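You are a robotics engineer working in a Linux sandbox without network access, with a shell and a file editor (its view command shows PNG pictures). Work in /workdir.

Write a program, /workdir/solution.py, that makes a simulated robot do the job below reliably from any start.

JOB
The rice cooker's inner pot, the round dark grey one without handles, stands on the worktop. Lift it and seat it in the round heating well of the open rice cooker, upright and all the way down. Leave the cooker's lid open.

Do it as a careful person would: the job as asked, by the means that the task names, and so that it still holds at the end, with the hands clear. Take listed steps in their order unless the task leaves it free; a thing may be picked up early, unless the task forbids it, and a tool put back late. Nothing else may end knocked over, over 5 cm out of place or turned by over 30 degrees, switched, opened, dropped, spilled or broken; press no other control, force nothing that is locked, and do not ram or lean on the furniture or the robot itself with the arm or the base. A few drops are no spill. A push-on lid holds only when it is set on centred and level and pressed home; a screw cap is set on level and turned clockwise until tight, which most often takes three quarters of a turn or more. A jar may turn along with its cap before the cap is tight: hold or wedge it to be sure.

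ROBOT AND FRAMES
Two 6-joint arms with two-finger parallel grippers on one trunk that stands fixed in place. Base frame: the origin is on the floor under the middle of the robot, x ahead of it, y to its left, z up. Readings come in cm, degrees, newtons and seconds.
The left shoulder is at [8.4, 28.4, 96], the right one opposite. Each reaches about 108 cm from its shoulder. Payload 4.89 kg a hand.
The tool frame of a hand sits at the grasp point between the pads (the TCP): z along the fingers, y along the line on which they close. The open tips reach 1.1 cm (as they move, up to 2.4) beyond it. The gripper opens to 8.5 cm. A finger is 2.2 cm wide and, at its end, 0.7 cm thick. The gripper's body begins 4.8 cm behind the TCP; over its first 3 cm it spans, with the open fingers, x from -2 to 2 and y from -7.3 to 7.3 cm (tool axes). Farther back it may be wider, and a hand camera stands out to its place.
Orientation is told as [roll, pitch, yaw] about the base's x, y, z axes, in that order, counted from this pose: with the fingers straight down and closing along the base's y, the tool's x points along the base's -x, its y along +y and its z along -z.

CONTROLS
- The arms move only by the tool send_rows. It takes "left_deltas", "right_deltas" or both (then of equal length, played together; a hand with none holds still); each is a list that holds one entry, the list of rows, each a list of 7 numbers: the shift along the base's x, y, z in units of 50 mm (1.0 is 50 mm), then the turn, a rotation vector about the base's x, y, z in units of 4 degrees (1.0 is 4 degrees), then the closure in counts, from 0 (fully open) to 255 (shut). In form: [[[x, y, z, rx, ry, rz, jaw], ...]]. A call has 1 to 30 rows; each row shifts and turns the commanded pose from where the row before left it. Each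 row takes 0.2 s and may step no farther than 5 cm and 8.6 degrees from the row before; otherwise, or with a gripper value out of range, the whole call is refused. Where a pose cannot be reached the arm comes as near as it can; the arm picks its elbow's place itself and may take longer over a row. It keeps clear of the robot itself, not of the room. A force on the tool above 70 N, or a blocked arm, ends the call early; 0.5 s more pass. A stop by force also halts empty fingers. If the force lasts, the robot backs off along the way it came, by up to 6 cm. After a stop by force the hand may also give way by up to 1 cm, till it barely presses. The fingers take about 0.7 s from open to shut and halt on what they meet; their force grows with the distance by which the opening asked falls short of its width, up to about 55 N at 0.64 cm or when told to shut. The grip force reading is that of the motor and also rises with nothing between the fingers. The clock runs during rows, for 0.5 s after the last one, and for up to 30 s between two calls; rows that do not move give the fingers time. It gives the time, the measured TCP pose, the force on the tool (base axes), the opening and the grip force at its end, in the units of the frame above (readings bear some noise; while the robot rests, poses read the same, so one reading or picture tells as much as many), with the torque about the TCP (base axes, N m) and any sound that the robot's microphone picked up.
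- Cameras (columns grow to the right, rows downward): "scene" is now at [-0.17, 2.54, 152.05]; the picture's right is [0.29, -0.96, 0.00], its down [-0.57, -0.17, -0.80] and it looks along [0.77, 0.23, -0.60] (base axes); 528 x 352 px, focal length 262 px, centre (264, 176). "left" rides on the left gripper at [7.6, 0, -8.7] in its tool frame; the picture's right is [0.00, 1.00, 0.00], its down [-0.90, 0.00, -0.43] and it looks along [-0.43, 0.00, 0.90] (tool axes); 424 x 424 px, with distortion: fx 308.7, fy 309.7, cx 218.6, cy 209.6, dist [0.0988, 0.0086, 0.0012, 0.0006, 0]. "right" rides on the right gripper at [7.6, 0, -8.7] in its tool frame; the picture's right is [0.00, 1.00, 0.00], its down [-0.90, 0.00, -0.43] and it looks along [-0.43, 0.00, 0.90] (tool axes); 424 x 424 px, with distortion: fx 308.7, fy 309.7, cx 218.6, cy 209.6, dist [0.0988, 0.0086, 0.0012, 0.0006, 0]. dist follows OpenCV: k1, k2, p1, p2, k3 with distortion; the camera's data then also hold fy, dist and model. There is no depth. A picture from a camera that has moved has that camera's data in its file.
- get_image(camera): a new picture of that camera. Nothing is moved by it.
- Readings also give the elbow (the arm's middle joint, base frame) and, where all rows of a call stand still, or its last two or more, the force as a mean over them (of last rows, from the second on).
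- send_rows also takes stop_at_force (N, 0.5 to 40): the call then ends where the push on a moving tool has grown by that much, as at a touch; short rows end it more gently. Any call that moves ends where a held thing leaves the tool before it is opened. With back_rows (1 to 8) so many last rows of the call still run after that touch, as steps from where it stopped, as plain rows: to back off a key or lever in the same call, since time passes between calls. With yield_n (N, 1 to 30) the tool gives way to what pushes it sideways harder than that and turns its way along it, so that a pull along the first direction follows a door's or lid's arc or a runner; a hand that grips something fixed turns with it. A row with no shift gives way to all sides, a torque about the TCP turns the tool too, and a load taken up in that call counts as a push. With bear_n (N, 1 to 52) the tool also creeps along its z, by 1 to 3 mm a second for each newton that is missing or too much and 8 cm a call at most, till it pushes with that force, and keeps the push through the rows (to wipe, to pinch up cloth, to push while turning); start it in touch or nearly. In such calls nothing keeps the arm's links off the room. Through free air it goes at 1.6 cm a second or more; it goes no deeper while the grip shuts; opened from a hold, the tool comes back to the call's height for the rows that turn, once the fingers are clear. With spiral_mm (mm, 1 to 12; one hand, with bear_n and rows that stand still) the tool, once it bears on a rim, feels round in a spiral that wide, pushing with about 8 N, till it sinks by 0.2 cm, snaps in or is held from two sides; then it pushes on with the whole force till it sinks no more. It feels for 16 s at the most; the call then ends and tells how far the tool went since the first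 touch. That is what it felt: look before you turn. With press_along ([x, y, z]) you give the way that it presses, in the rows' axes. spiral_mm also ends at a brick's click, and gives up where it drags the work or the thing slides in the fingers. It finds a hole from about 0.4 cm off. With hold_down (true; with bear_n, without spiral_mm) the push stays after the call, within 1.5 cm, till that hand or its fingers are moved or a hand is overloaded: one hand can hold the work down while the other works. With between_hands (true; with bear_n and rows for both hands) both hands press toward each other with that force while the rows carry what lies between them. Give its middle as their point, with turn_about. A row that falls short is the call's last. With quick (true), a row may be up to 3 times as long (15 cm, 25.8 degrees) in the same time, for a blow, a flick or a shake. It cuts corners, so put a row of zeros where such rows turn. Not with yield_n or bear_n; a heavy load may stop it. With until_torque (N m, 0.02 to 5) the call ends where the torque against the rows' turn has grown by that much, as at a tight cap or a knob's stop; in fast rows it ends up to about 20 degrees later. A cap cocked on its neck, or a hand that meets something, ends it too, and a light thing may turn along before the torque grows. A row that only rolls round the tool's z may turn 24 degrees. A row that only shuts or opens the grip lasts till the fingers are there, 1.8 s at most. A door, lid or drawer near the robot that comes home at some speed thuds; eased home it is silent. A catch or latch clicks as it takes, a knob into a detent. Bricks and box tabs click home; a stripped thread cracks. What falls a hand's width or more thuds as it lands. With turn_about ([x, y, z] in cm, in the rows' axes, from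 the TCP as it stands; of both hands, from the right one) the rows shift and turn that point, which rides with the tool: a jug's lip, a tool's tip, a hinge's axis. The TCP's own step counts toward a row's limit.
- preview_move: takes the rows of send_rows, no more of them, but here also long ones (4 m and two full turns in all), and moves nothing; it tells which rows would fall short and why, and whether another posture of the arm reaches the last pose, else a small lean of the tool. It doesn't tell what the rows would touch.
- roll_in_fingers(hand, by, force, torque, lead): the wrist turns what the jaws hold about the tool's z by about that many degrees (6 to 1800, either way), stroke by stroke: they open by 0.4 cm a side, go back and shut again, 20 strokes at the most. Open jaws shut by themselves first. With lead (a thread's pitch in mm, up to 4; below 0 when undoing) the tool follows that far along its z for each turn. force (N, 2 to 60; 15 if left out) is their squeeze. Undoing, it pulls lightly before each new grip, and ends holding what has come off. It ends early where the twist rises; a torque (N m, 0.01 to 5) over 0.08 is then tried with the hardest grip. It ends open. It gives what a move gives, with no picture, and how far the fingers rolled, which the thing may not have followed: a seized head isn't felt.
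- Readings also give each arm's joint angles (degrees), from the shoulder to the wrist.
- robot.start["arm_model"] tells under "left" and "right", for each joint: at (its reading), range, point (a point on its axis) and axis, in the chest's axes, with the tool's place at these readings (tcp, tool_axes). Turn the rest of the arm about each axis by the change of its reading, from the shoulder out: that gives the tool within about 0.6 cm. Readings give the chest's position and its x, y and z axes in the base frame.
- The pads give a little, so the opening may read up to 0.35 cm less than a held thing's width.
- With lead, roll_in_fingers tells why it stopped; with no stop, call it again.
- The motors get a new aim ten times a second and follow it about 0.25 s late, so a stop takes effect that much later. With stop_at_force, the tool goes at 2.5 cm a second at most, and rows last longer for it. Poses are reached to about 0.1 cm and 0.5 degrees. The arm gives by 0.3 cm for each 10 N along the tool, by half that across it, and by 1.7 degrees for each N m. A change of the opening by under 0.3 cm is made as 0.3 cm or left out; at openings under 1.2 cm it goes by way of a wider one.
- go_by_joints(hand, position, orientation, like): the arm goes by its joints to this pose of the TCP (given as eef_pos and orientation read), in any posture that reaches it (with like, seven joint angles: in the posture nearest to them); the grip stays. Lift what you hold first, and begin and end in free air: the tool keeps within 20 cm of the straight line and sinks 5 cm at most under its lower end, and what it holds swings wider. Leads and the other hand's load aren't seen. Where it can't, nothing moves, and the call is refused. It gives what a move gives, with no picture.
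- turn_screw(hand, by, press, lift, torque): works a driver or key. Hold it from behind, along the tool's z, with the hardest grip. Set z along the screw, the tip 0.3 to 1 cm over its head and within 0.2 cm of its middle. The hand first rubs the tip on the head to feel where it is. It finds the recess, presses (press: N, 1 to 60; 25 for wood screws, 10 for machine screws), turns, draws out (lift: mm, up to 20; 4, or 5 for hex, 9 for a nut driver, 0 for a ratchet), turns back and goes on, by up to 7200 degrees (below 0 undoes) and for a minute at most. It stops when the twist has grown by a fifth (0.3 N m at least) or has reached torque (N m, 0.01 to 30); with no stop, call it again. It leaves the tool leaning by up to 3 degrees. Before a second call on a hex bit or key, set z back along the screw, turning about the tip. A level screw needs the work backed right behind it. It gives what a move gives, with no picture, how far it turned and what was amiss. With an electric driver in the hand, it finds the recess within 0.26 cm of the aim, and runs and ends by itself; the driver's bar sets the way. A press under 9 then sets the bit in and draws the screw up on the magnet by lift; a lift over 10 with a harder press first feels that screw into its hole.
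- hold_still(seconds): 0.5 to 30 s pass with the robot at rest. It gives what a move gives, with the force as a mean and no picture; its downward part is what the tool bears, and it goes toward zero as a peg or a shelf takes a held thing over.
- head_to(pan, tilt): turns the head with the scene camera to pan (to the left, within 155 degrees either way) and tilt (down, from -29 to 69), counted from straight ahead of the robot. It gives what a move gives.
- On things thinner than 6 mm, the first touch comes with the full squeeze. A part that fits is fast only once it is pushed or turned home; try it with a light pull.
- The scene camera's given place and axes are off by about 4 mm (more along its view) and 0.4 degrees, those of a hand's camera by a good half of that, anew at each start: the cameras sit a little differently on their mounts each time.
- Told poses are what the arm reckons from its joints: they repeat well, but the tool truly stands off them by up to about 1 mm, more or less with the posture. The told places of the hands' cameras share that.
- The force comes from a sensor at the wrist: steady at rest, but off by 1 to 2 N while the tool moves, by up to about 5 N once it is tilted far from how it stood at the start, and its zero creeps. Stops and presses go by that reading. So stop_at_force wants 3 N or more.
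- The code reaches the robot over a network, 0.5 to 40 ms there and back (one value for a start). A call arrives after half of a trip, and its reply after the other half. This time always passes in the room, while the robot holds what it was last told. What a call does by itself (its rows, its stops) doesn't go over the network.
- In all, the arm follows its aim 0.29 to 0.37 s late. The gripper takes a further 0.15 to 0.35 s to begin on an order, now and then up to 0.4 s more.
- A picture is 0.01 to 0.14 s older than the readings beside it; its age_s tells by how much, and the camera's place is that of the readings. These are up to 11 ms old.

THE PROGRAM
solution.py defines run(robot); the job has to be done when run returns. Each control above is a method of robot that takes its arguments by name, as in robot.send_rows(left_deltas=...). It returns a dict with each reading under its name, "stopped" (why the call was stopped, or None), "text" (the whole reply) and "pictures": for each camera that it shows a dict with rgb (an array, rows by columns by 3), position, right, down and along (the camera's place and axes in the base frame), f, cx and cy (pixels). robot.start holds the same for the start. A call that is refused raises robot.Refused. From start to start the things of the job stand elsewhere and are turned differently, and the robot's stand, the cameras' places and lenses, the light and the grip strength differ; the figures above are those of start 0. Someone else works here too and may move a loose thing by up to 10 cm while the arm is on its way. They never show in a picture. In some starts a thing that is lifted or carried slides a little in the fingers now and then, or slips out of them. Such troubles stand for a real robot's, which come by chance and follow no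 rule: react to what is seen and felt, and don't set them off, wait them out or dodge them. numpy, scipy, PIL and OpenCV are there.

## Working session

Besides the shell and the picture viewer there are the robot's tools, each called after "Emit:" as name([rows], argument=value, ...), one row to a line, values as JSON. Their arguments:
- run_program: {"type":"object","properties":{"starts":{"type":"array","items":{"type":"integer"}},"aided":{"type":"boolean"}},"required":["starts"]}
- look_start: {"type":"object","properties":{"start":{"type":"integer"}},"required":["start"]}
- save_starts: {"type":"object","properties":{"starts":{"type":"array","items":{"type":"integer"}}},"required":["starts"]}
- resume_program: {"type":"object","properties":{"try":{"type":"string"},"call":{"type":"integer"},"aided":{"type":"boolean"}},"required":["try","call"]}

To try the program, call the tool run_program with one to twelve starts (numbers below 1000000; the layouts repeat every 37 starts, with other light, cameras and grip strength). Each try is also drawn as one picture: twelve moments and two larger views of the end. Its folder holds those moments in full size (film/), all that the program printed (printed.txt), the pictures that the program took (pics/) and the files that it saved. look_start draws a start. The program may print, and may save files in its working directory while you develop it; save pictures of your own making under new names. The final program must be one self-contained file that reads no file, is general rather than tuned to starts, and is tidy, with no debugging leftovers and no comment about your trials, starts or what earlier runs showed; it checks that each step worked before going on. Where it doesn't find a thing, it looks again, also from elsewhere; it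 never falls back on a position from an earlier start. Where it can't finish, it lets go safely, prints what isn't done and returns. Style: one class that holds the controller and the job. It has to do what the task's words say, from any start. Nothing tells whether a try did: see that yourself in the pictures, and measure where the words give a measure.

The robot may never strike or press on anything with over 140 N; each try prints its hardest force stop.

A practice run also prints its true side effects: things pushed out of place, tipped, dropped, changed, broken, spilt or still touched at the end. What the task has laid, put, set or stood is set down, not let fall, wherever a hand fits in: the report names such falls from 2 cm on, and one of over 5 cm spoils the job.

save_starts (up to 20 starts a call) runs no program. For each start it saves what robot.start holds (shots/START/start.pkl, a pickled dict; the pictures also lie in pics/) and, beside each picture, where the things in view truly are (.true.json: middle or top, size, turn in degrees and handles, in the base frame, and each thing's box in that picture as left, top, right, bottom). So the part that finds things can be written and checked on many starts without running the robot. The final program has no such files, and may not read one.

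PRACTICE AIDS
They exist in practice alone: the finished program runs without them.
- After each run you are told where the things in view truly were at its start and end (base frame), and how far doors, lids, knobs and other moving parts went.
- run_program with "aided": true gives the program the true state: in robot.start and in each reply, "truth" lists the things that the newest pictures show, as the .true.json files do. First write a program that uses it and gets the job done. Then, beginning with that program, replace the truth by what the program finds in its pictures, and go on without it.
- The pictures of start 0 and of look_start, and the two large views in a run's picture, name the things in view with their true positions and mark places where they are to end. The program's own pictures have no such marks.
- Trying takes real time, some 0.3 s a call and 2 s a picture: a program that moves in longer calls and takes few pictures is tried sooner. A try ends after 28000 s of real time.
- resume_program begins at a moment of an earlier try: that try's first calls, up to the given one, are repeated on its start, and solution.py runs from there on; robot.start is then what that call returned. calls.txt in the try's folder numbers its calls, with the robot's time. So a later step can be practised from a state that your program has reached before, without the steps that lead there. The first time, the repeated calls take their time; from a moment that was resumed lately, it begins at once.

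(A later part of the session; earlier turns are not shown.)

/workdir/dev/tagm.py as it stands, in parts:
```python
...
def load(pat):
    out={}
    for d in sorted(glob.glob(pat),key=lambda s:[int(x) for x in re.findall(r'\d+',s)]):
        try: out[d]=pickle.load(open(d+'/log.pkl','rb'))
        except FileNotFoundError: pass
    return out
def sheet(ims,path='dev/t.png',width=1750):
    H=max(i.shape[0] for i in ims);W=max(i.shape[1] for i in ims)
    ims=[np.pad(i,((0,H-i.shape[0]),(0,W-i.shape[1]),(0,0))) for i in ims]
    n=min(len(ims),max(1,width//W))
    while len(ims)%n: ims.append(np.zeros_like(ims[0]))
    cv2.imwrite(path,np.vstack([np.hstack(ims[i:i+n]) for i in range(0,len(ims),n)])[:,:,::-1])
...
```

View /workdir/dev/t2.png

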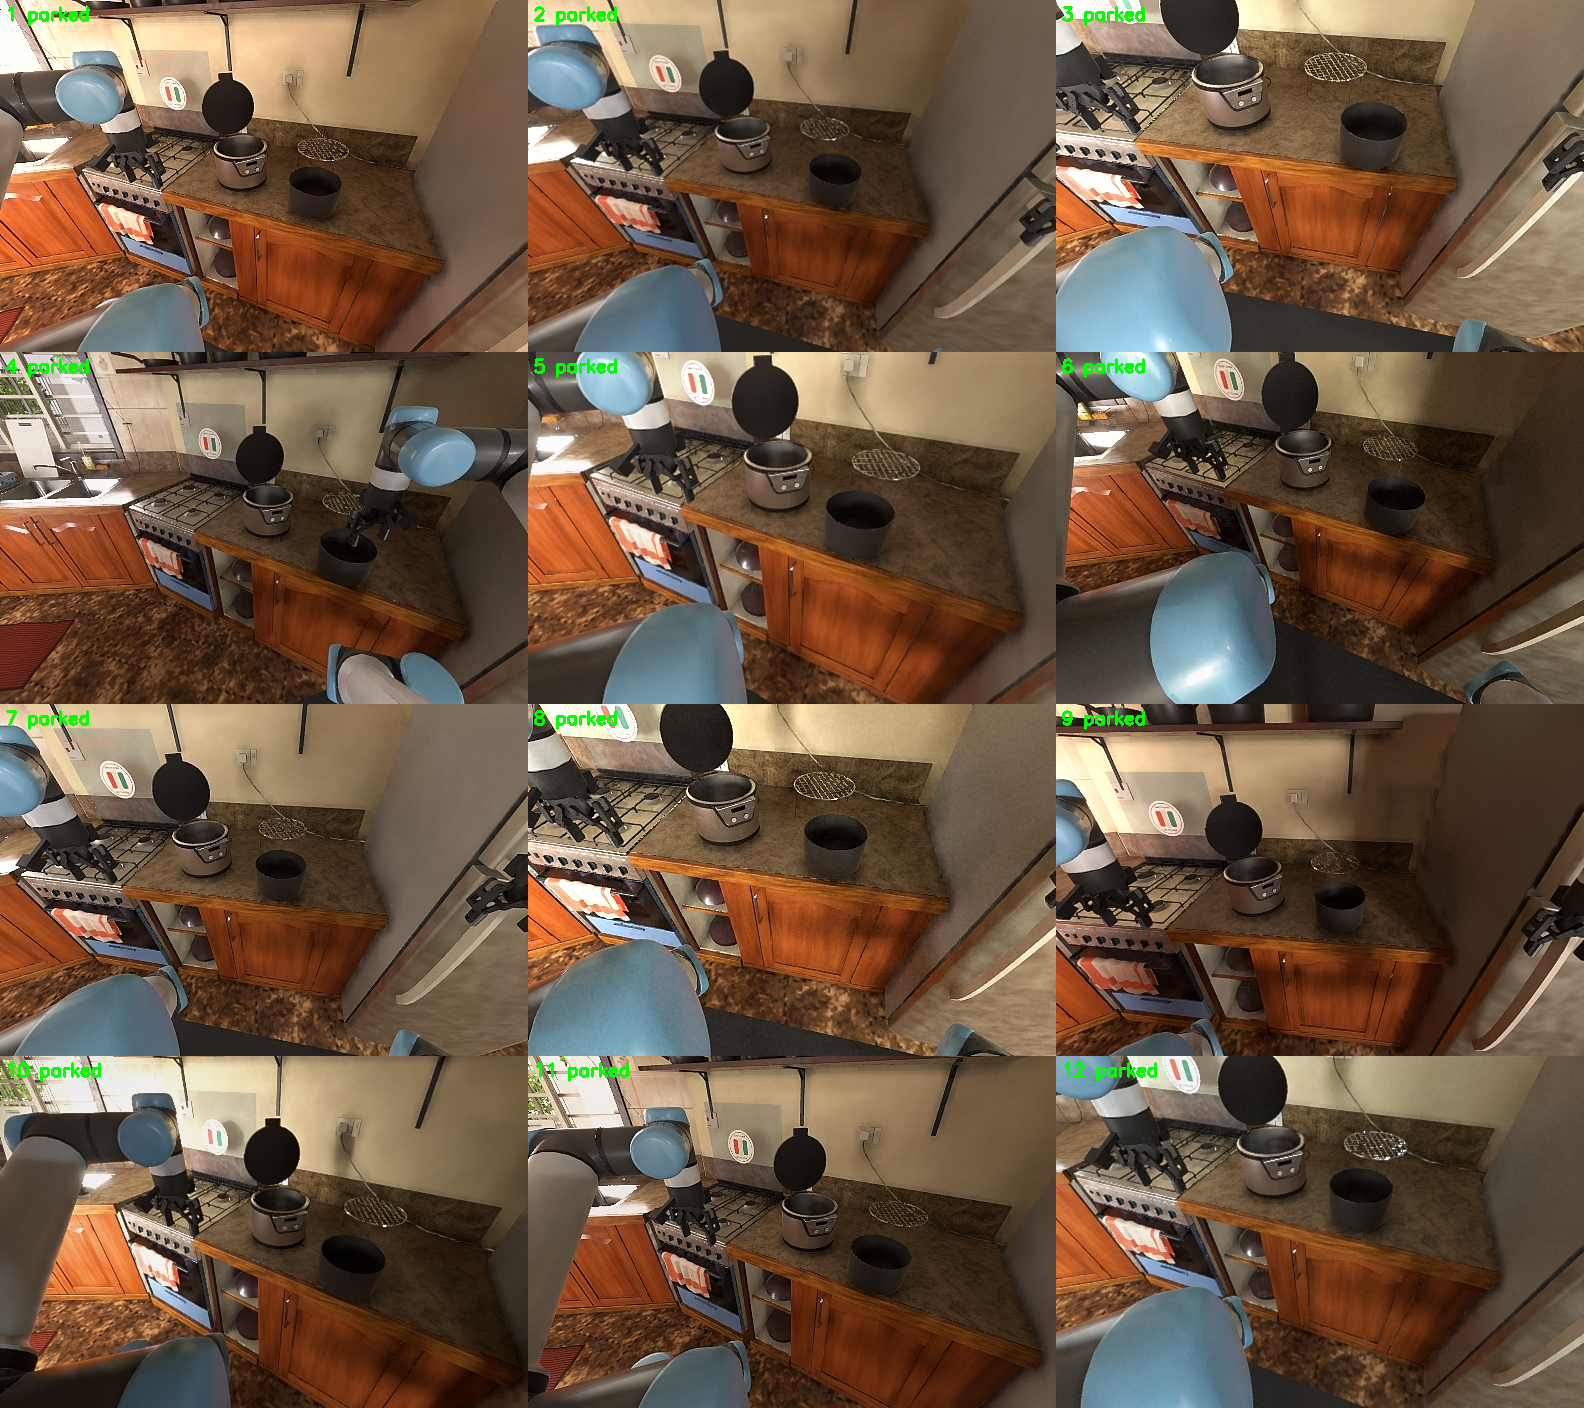

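View /workdir/dev/t.png

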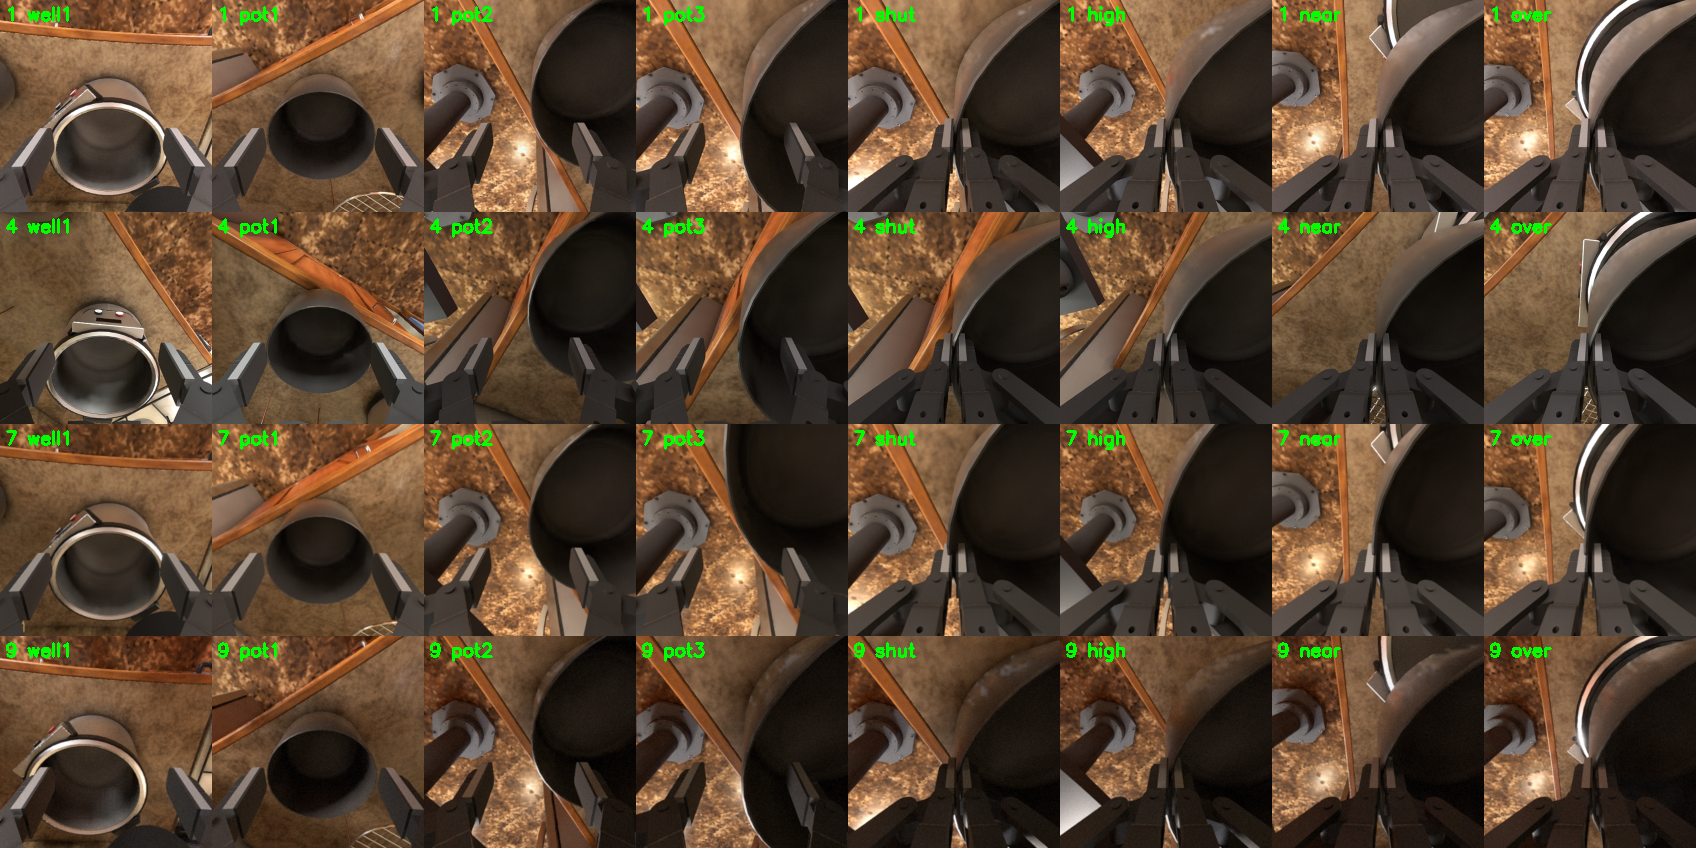

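```bash
cd /workdir; cat > dev/see.py <<'E'
import numpy as np, cv2
from scipy.spatial.transform import Rotation as Rot
TOP=87.;POT_H=14.2;RIM_Z=TOP+POT_H;RIM_IN=10.6;RIM_OUT=10.85;RING_Z=106.5;RING_IN=11.5;RING_OUT=12.7
def ori(rpy): return Rot.from_euler('xyz',rpy,degrees=True).as_matrix()@np.diag([-1.,1,-1])
def project(p,P):
    d=np.asarray(P,np.float32)-np.float32(p['position'])
    z=np.maximum(d@np.float32(p['along']),1e-2); x=np.clip(d@np.float32(p['right'])/z,-3,3); y=np.clip(d@np.float32(p['down'])/z,-3,3)
    if p.get('dist') is not None:
        k1,k2,p1,p2,k3=p['dist']; r2=x*x+y*y; g=np.maximum(1+k1*r2+k2*r2**2+k3*r2**3,0.7)
        x,y=x*g+2*p1*x*y+p2*(r2+2*x*x), y*g+p1*(r2+2*y*y)+2*p2*x*y
    return np.stack([p['f']*x+p['cx'],p.get('fy',p['f'])*y+p['cy']],-1).astype(np.float32)
def prep(p,read=None,h=None,blur=0.8):
    rgb=cv2.GaussianBlur(np.float32(p['rgb']),(0,0),blur)+8
    v=dict(p); v['light']=np.log(rgb@np.float32([0.6,0.4,0])); v['warm']=np.log(rgb[...,0]/rgb[...,2])
    if h:
        pos=np.array(read[h+'_eef_pos']);R=ori(read[h+'_orientation']);g=read[h+'_finger_gap']/2
        m=np.zeros(rgb.shape[:2],np.uint8)
        for s in(-1,1):
            pts=[(x*w,s*y,z) for x in(-1,1) for w,y,z in((1.3,g-.3,2.5-.25*g),(1.3,g+1.2,2.5-.25*g),(2,g+4,-2.5),(2,g-.6,-4.8),(2,g+4,-4.8))]
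            cv2.fillConvexPoly(m,cv2.convexHull(np.int32(project(p,pos+np.array(pts)@R.T))),1)
        v['light'][m>0]=np.nan; v['warm'][m>0]=np.nan
    return v
def sample(v,layer,P):
    uv=project(v,P); sh=uv.shape[:-1]; uv=uv.reshape(-1,sh[-1],2)
    return cv2.remap(v[layer],uv,None,cv2.INTER_LINEAR,borderMode=cv2.BORDER_CONSTANT,borderValue=float('nan')).reshape(sh)
def circle(r,dz=0.,n=72):
    a=np.linspace(0,2*np.pi,n,endpoint=False)
    return np.stack([r*np.cos(a),r*np.sin(a),np.full(n,dz)],-1)
def step(v,dark,bright,cap,layer='light'):
    return np.tanh((sample(v,layer,bright)-sample(v,layer,dark))/cap)
def mean(a,least=0.25):
    ok=np.isfinite(a); return np.where(ok,a,0).sum(-1)/np.maximum(ok.sum(-1),least*a.shape[-1])
def rim_score(v,C,w,least=0.25):
    C=C[:,None]; return mean(step(v,C+circle(RIM_IN-w,n=120),C+circle(RIM_IN+w,n=120),0.3),least)
def ring_score(v,C,w,least=0.25):
    C=C[:,None]; k=min(w,0.6); n=120
    a=step(v,C+circle(RING_IN-w,n=n),C+circle(RING_IN+k,n=n),0.6)
    b=step(v,C+circle(RING_OUT+min(w,.4),n=n),C+circle(RING_OUT-k,n=n),0.6)
    return mean((a+b)/2,least)
def grid(c,span,st):
    a=np.arange(-span,span+st/2,st); X,Y=np.meshgrid(a,a)
    return np.asarray(c,float)+np.stack([X.ravel(),Y.ravel(),0*X.ravel()],-1)
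def fit(v,score,c,span,least=0.25):
    for sp,st,w in((span,.5,.6),(.8,.16,.3),(.24,.04,.18)):
        G=grid(c,sp,st); s=score(v,G,w,least); c=G[s.argmax()]
    return c,s.max()
E
cat > dev/t1.py <<'E'
import sys; sys.path.insert(0,'dev')
from see import *; from tagm import *
import time
rng=np.random.default_rng(0); ims=[]
D=load('runs/009_*')
for tag in sys.argv[1].split(','):
  print(tag)
  for d,L in D.items():
    T={}
    for e in L:
        for t in e['truth'] or []: T[t['name']]=t
        if e['tag']!=tag or e['cam']=='scene': continue
        v=prep(e['pic'],e['read'],e['cam'])
        if tag in('well1','well2','over','done','near','half'): tr=np.array([*(np.array(T['rice cooker']['centre'][:2])-.1),RING_Z]); sc=ring_score
        else: tr=np.array([*T['rice cooker pot']['centre'][:2],RIM_Z]); sc=rim_score
        t0=time.time(); c,s=fit(v,sc,tr+[*rng.uniform(-3,3,2),0],float(sys.argv[2]))
        print('  ',d[-7:],np.round(c-tr,2)[:2],round(float(s),2),round(time.time()-t0,2))
        im=e['pic']['rgb'].copy(); im[np.isnan(v['light'])]//=2; im[np.isnan(v['light']),2]+=40
        for q in project(v,c+circle(RIM_IN if sc is rim_score else RING_IN)): cv2.circle(im,tuple(np.int32(np.round(q))),1,(0,255,0),-1)
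        ims.append(im)
sheet(ims[:12])
E
python3 dev/t1.py pot3,well1,well2,pot1,pot2,shut 12
```

```text
pot3
   _start1 [-0.18  0.42] 1.0 0.06
   _start2 [-0.25 -0.  ] 1.0 0.03
   _start3 [-0.22  0.06] 1.0 0.04
   _start4 [-0.38 -0.02] 0.98 0.03
   _start5 [-0.08 -0.27] 1.0 0.04
   _start6 [-0.36  0.32] 1.0 0.03
   _start7 [-0.46 -0.26] 0.72 0.04
   _start7 [-0.3   0.35] 1.0 0.04
   _start8 [0.1  0.35] 0.95 0.03
   _start9 [-0.12 -0.12] 1.0 0.03
   start10 [0.53 6.69] 0.55 0.03
   start10 [-0.26  0.1 ] 1.0 0.04
   start11 [1.59 8.6 ] 0.42 0.04
   start11 [-0.2   0.29] 0.97 0.03
   start12 [-0.41  5.66] 0.5 0.04
   start12 [0.03 0.25] 1.0 0.03
well1
   _start1 [-0.47 -0.09] 0.46 0.07
   _start2 [-0.47 -0.14] 0.52 0.07
   _start3 [-0.28 -0.28] 0.42 0.07
   _start4 [-0.1  -0.05] 0.48 0.07
   _start5 [ 0.11 -0.27] 0.49 0.07
   _start6 [-0.43 -0.27] 0.31 0.07
   _start7 [-0.23 -0.24] 0.42 0.08
   _start8 [-0.22 -0.22] 0.77 0.08
   _start9 [0.24 0.38] 0.38 0.07
   start10 [-0.3  -0.14] 0.41 0.07
   start11 [-0.24  0.01] 0.59 0.06
   start12 [-0.26 -0.26] 0.58 0.05
well2
   _start1 [-0.5  -0.04] 0.56 0.07
   _start2 [-0.36 -0.19] 0.6 0.07
   _start3 [-0.49  0.03] 0.42 0.06
   _start4 [ 0.   -0.22] 0.56 0.06
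   _start5 [ 0.01 -0.05] 0.51 0.06
   _start6 [-0.5   0.09] 0.38 0.06
   _start7 [-0.25 -0.29] 0.54 0.06
   _start8 [-0.11 -0.22] 0.84 0.06
   _start9 [-0.02  0.17] 0.38 0.06
   start10 [-0.28 -0.27] 0.53 0.06
   start11 [-0.24 -0.19] 0.69 0.07
   start12 [-0.19 -0.04] 0.63 0.06
pot1
   _start1 [-0.17  0.14] 0.88 0.03
   _start2 [-0.44  0.05] 0.86 0.03
   _start3 [-0.09  0.03] 0.67 0.03
   _start4 [ 0.15 -0.29] 0.88 0.03
   _start5 [ 0.39 -0.01] 0.86 0.03
   _start6 [-0.42 -0.09] 0.61 0.03
   _start7 [-0.07 -0.2 ] 0.85 0.04
   _start8 [-0.23  0.04] 0.83 0.03
   _start9 [ 0.01 -0.34] 0.6 0.03
   start10 [ 0.04 -0.25] 0.86 0.03
   start11 [-0.3  -0.07] 0.88 0.03
   start12 [-0.15  0.04] 0.92 0.03
pot2
   _start1 [-0.22  0.35] 1.0 0.03
   _start2 [-0.12  0.11] 1.0 0.03
   _start3 [-0.2   0.13] 1.0 0.03
   _start4 [-0.43 -0.11] 0.98 0.03
   _start5 [-0.08 -0.2 ] 1.0 0.03
   _start6 [-0.23  0.3 ] 1.0 0.03
   _start7 [-0.37  0.28] 1.0 0.03
   _start7 [-0.33  0.24] 1.0 0.03
   _start8 [-0.05  0.08] 1.0 0.03
   _start9 [-0.1  -0.13] 1.0 0.03
   start10 [-0.33  0.07] 1.0 0.03
   start10 [-0.33  0.1 ] 1.0 0.03
   start11 [-0.31  0.19] 1.0 0.03
   start11 [-0.3   0.32] 1.0 0.03
   start12 [-0.04  0.2 ] 1.0 0.03
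   start12 [-0.01  0.26] 1.0 0.03
shut
   _start1 [-0.71  0.08] 0.45 0.03
   _start2 [-1.21 -0.38] 0.36 0.03
   _start3 [-0.16  0.04] 0.43 0.03
   _start4 [-7.71 -0.47] 0.41 0.03
   _start5 [-7.38  0.04] 0.31 0.03
   _start6 [-0.6   0.32] 0.44 0.03
   _start7 [-1.01 -0.26] 0.43 0.03
   _start8 [-1.06 -0.23] 0.44 0.03
   _start9 [ 0.17 -0.1 ] 0.43 0.03
   start10 [-0.22  0.1 ] 0.43 0.03
   start11 [-1.26 -0.16] 0.39 0.03
   start12 [0.05 0.2 ] 0.47 0.03
```

View /workdir/dev/t.png

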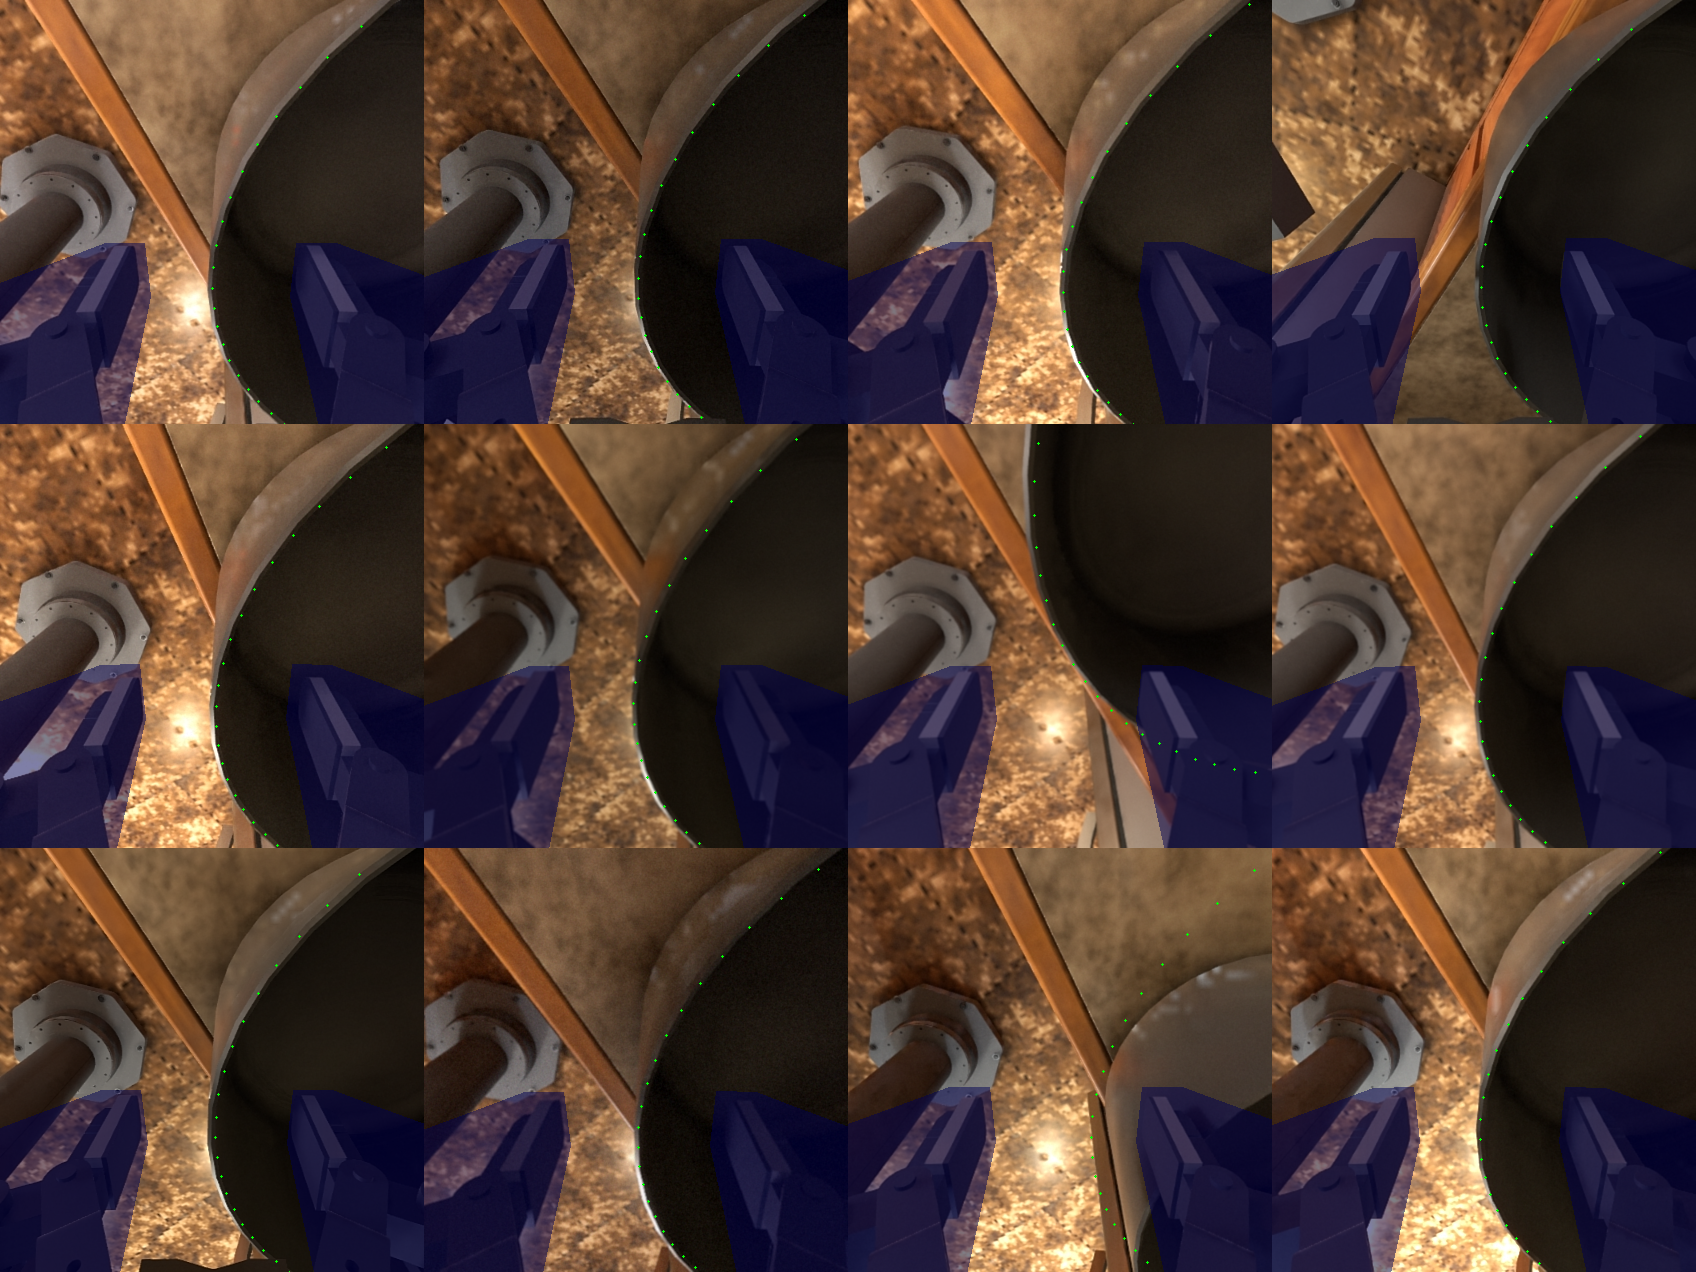

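```bash
cd /workdir; cat > dev/t2.py <<'E'
import sys; sys.path.insert(0,'dev')
from see import *; from tagm import *
D=load('runs/009_*'); ims=[]
for d,L in D.items():
    if int(d.split('start')[1]) not in (1,6,8,9): continue
    T={}
    for e in L:
        for t in e['truth'] or []: T[t['name']]=t
        if e['tag']!='well1': continue
        v=prep(e['pic'],e['read'],e['cam'])
        tr=np.array([*(np.array(T['rice cooker']['centre'][:2])-.1),RING_Z])
        c,s=fit(v,ring_score,tr,2)
        k=3
        im=cv2.resize(e['pic']['rgb'],None,fx=k,fy=k,interpolation=cv2.INTER_CUBIC)
        for r,col in((RING_IN,(0,255,0)),(RING_OUT,(255,0,0))):
            for q in project(v,c+circle(r)): cv2.circle(im,tuple(np.int32(np.round(q*k+1))),1,col,-1)
        m=np.int32(project(v,c)*k); ims.append(im[max(0,m[1]-380):m[1]+300,max(0,m[0]-430):m[0]+430])
sheet(ims)
E
python3 dev/t2.py
```

```text
(no output)
```

View /workdir/dev/t.png

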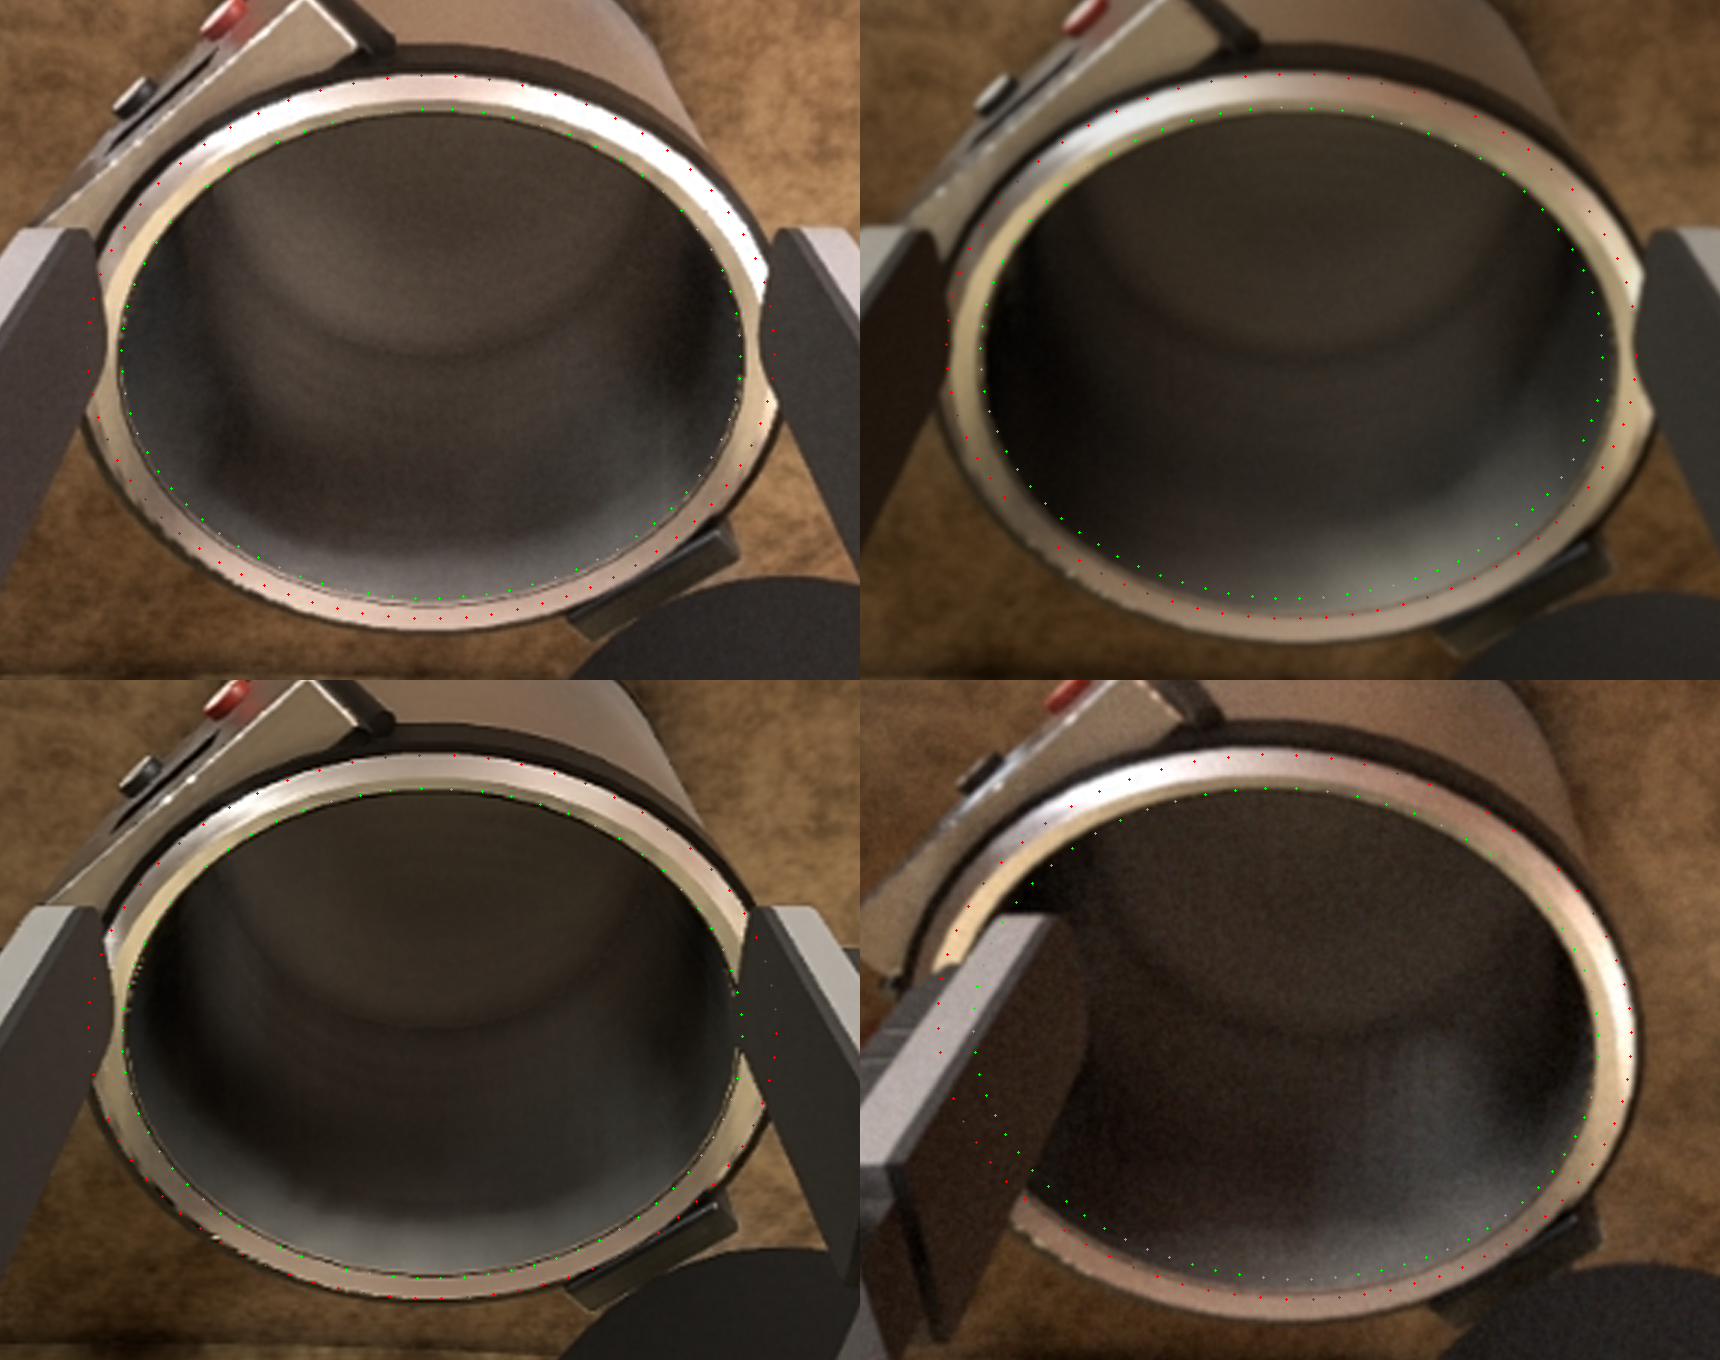

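```bash
cd /workdir; cat > dev/t3.py <<'E'
import sys; sys.path.insert(0,'dev')
from see import *; from tagm import *
from scipy.optimize import differential_evolution as de
D=load('runs/009_*')
for mode in('in','out','rim'):
  res=[]
  for d,L in D.items():
    T={}; V=[]
    for e in L:
        for t in e['truth'] or []: T[t['name']]=t
        if e['tag'] in (('well1','well2') if mode!='rim' else ('pot1',)):
            V.append(prep(e['pic'],e['read'],e['cam']))
            tr=np.array([*(np.array(T['rice cooker']['centre'][:2])-.1),RING_Z]) if mode!='rim' else np.array([*T['rice cooker pot']['centre'][:2],RIM_Z])
    r0={'in':RING_IN,'out':RING_OUT,'rim':RIM_IN}[mode]; sg=-1 if mode=='out' else 1
    def f(X):
        X=X.T; C=(tr+X[:,:3])[:,None]; u=circle(1,n=120); r=(r0+X[:,3])[:,None,None]
        return -sum(mean(step(v,C+u*(r-sg*.15),C+u*(r+sg*.15),0.8)) for v in V)/len(V)
    r=de(f,[(-1.5,1.5)]*3+[(-.6,.6)],vectorized=True,updating='deferred',popsize=40,polish=False,seed=0,tol=1e-3)
    print(mode,d[-7:],np.round(r.x,2),round(-r.fun,2)); res.append(r.x)
  print(np.mean(res,0).round(2),np.std(res,0).round(2))
E
python3 dev/t3.py
```

```text
in _start1 [-0.19 -0.01  0.08  0.21] 0.57
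in _start2 [ 0.41 -0.14 -0.67  0.51] 0.57
in _start3 [-0.2   0.03  0.41  0.24] 0.55
in _start4 [ 0.24 -0.21 -0.03  0.18] 0.51
in _start5 [0.34 0.02 0.1  0.24] 0.57
in _start6 [-0.4  -0.04  0.39  0.06] 0.52
in _start7 [-0.03 -0.27  0.19  0.13] 0.51
in _start8 [ 0.34 -0.19 -0.56  0.23] 0.62
in _start9 [0.08 0.02 0.72 0.15] 0.57
in start10 [ 0.2  -0.27 -0.06  0.28] 0.59
in start11 [ 0.2  -0.24 -0.35  0.28] 0.53
in start12 [ 0.36  0.06 -0.5   0.35] 0.53
[ 0.11 -0.1  -0.02  0.24] [0.25 0.12 0.41 0.11]
out _start1 [-0.33 -0.06  0.16  0.28] 0.79
out _start2 [ 0.28 -0.13 -0.61  0.6 ] 0.81
out _start3 [-0.27 -0.    0.41  0.37] 0.79
out _start4 [ 0.08 -0.17  0.1   0.23] 0.8
out _start5 [ 0.21 -0.02  0.17  0.32] 0.79
out _start6 [-0.09 -0.01  0.27  0.55] 0.7
out _start7 [-0.16 -0.25  0.28  0.26] 0.75
out _start8 [ 0.11 -0.2  -0.42  0.25] 0.81
out _start9 [ 0.18 -0.02  0.53  0.44] 0.77
out start10 [-0.01 -0.26  0.03  0.36] 0.76
out start11 [-0.28 -0.11  0.23  0.17] 0.75
out start12 [ 0.2  -0.01 -0.38  0.47] 0.78
[-0.01 -0.1   0.06  0.36] [0.2  0.09 0.34 0.13]
rim _start1 [-1.31  0.67  1.5  -0.54] 0.58
rim _start2 [-1.34  0.64  1.36 -0.6 ] 0.56
rim _start3 [-0.94  0.79  1.5  -0.4 ] 0.57
rim _start4 [-0.98  0.    1.42 -0.59] 0.59
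rim _start5 [-0.78  0.43  1.5  -0.49] 0.61
rim _start6 [-1.08  0.61  1.5  -0.35] 0.47
rim _start7 [-1.15  0.4   1.49 -0.54] 0.55
rim _start8 [-1.    0.51  1.18 -0.6 ] 0.57
rim _start9 [-0.57  0.37  1.48 -0.33] 0.52
rim start10 [-1.07  0.31  1.5  -0.49] 0.61
rim start11 [-1.23  0.42  1.34 -0.6 ] 0.58
rim start12 [-1.18  0.5   1.4  -0.6 ] 0.59
[-1.05  0.47  1.43 -0.51] [0.21 0.19 0.09 0.1 ]
```

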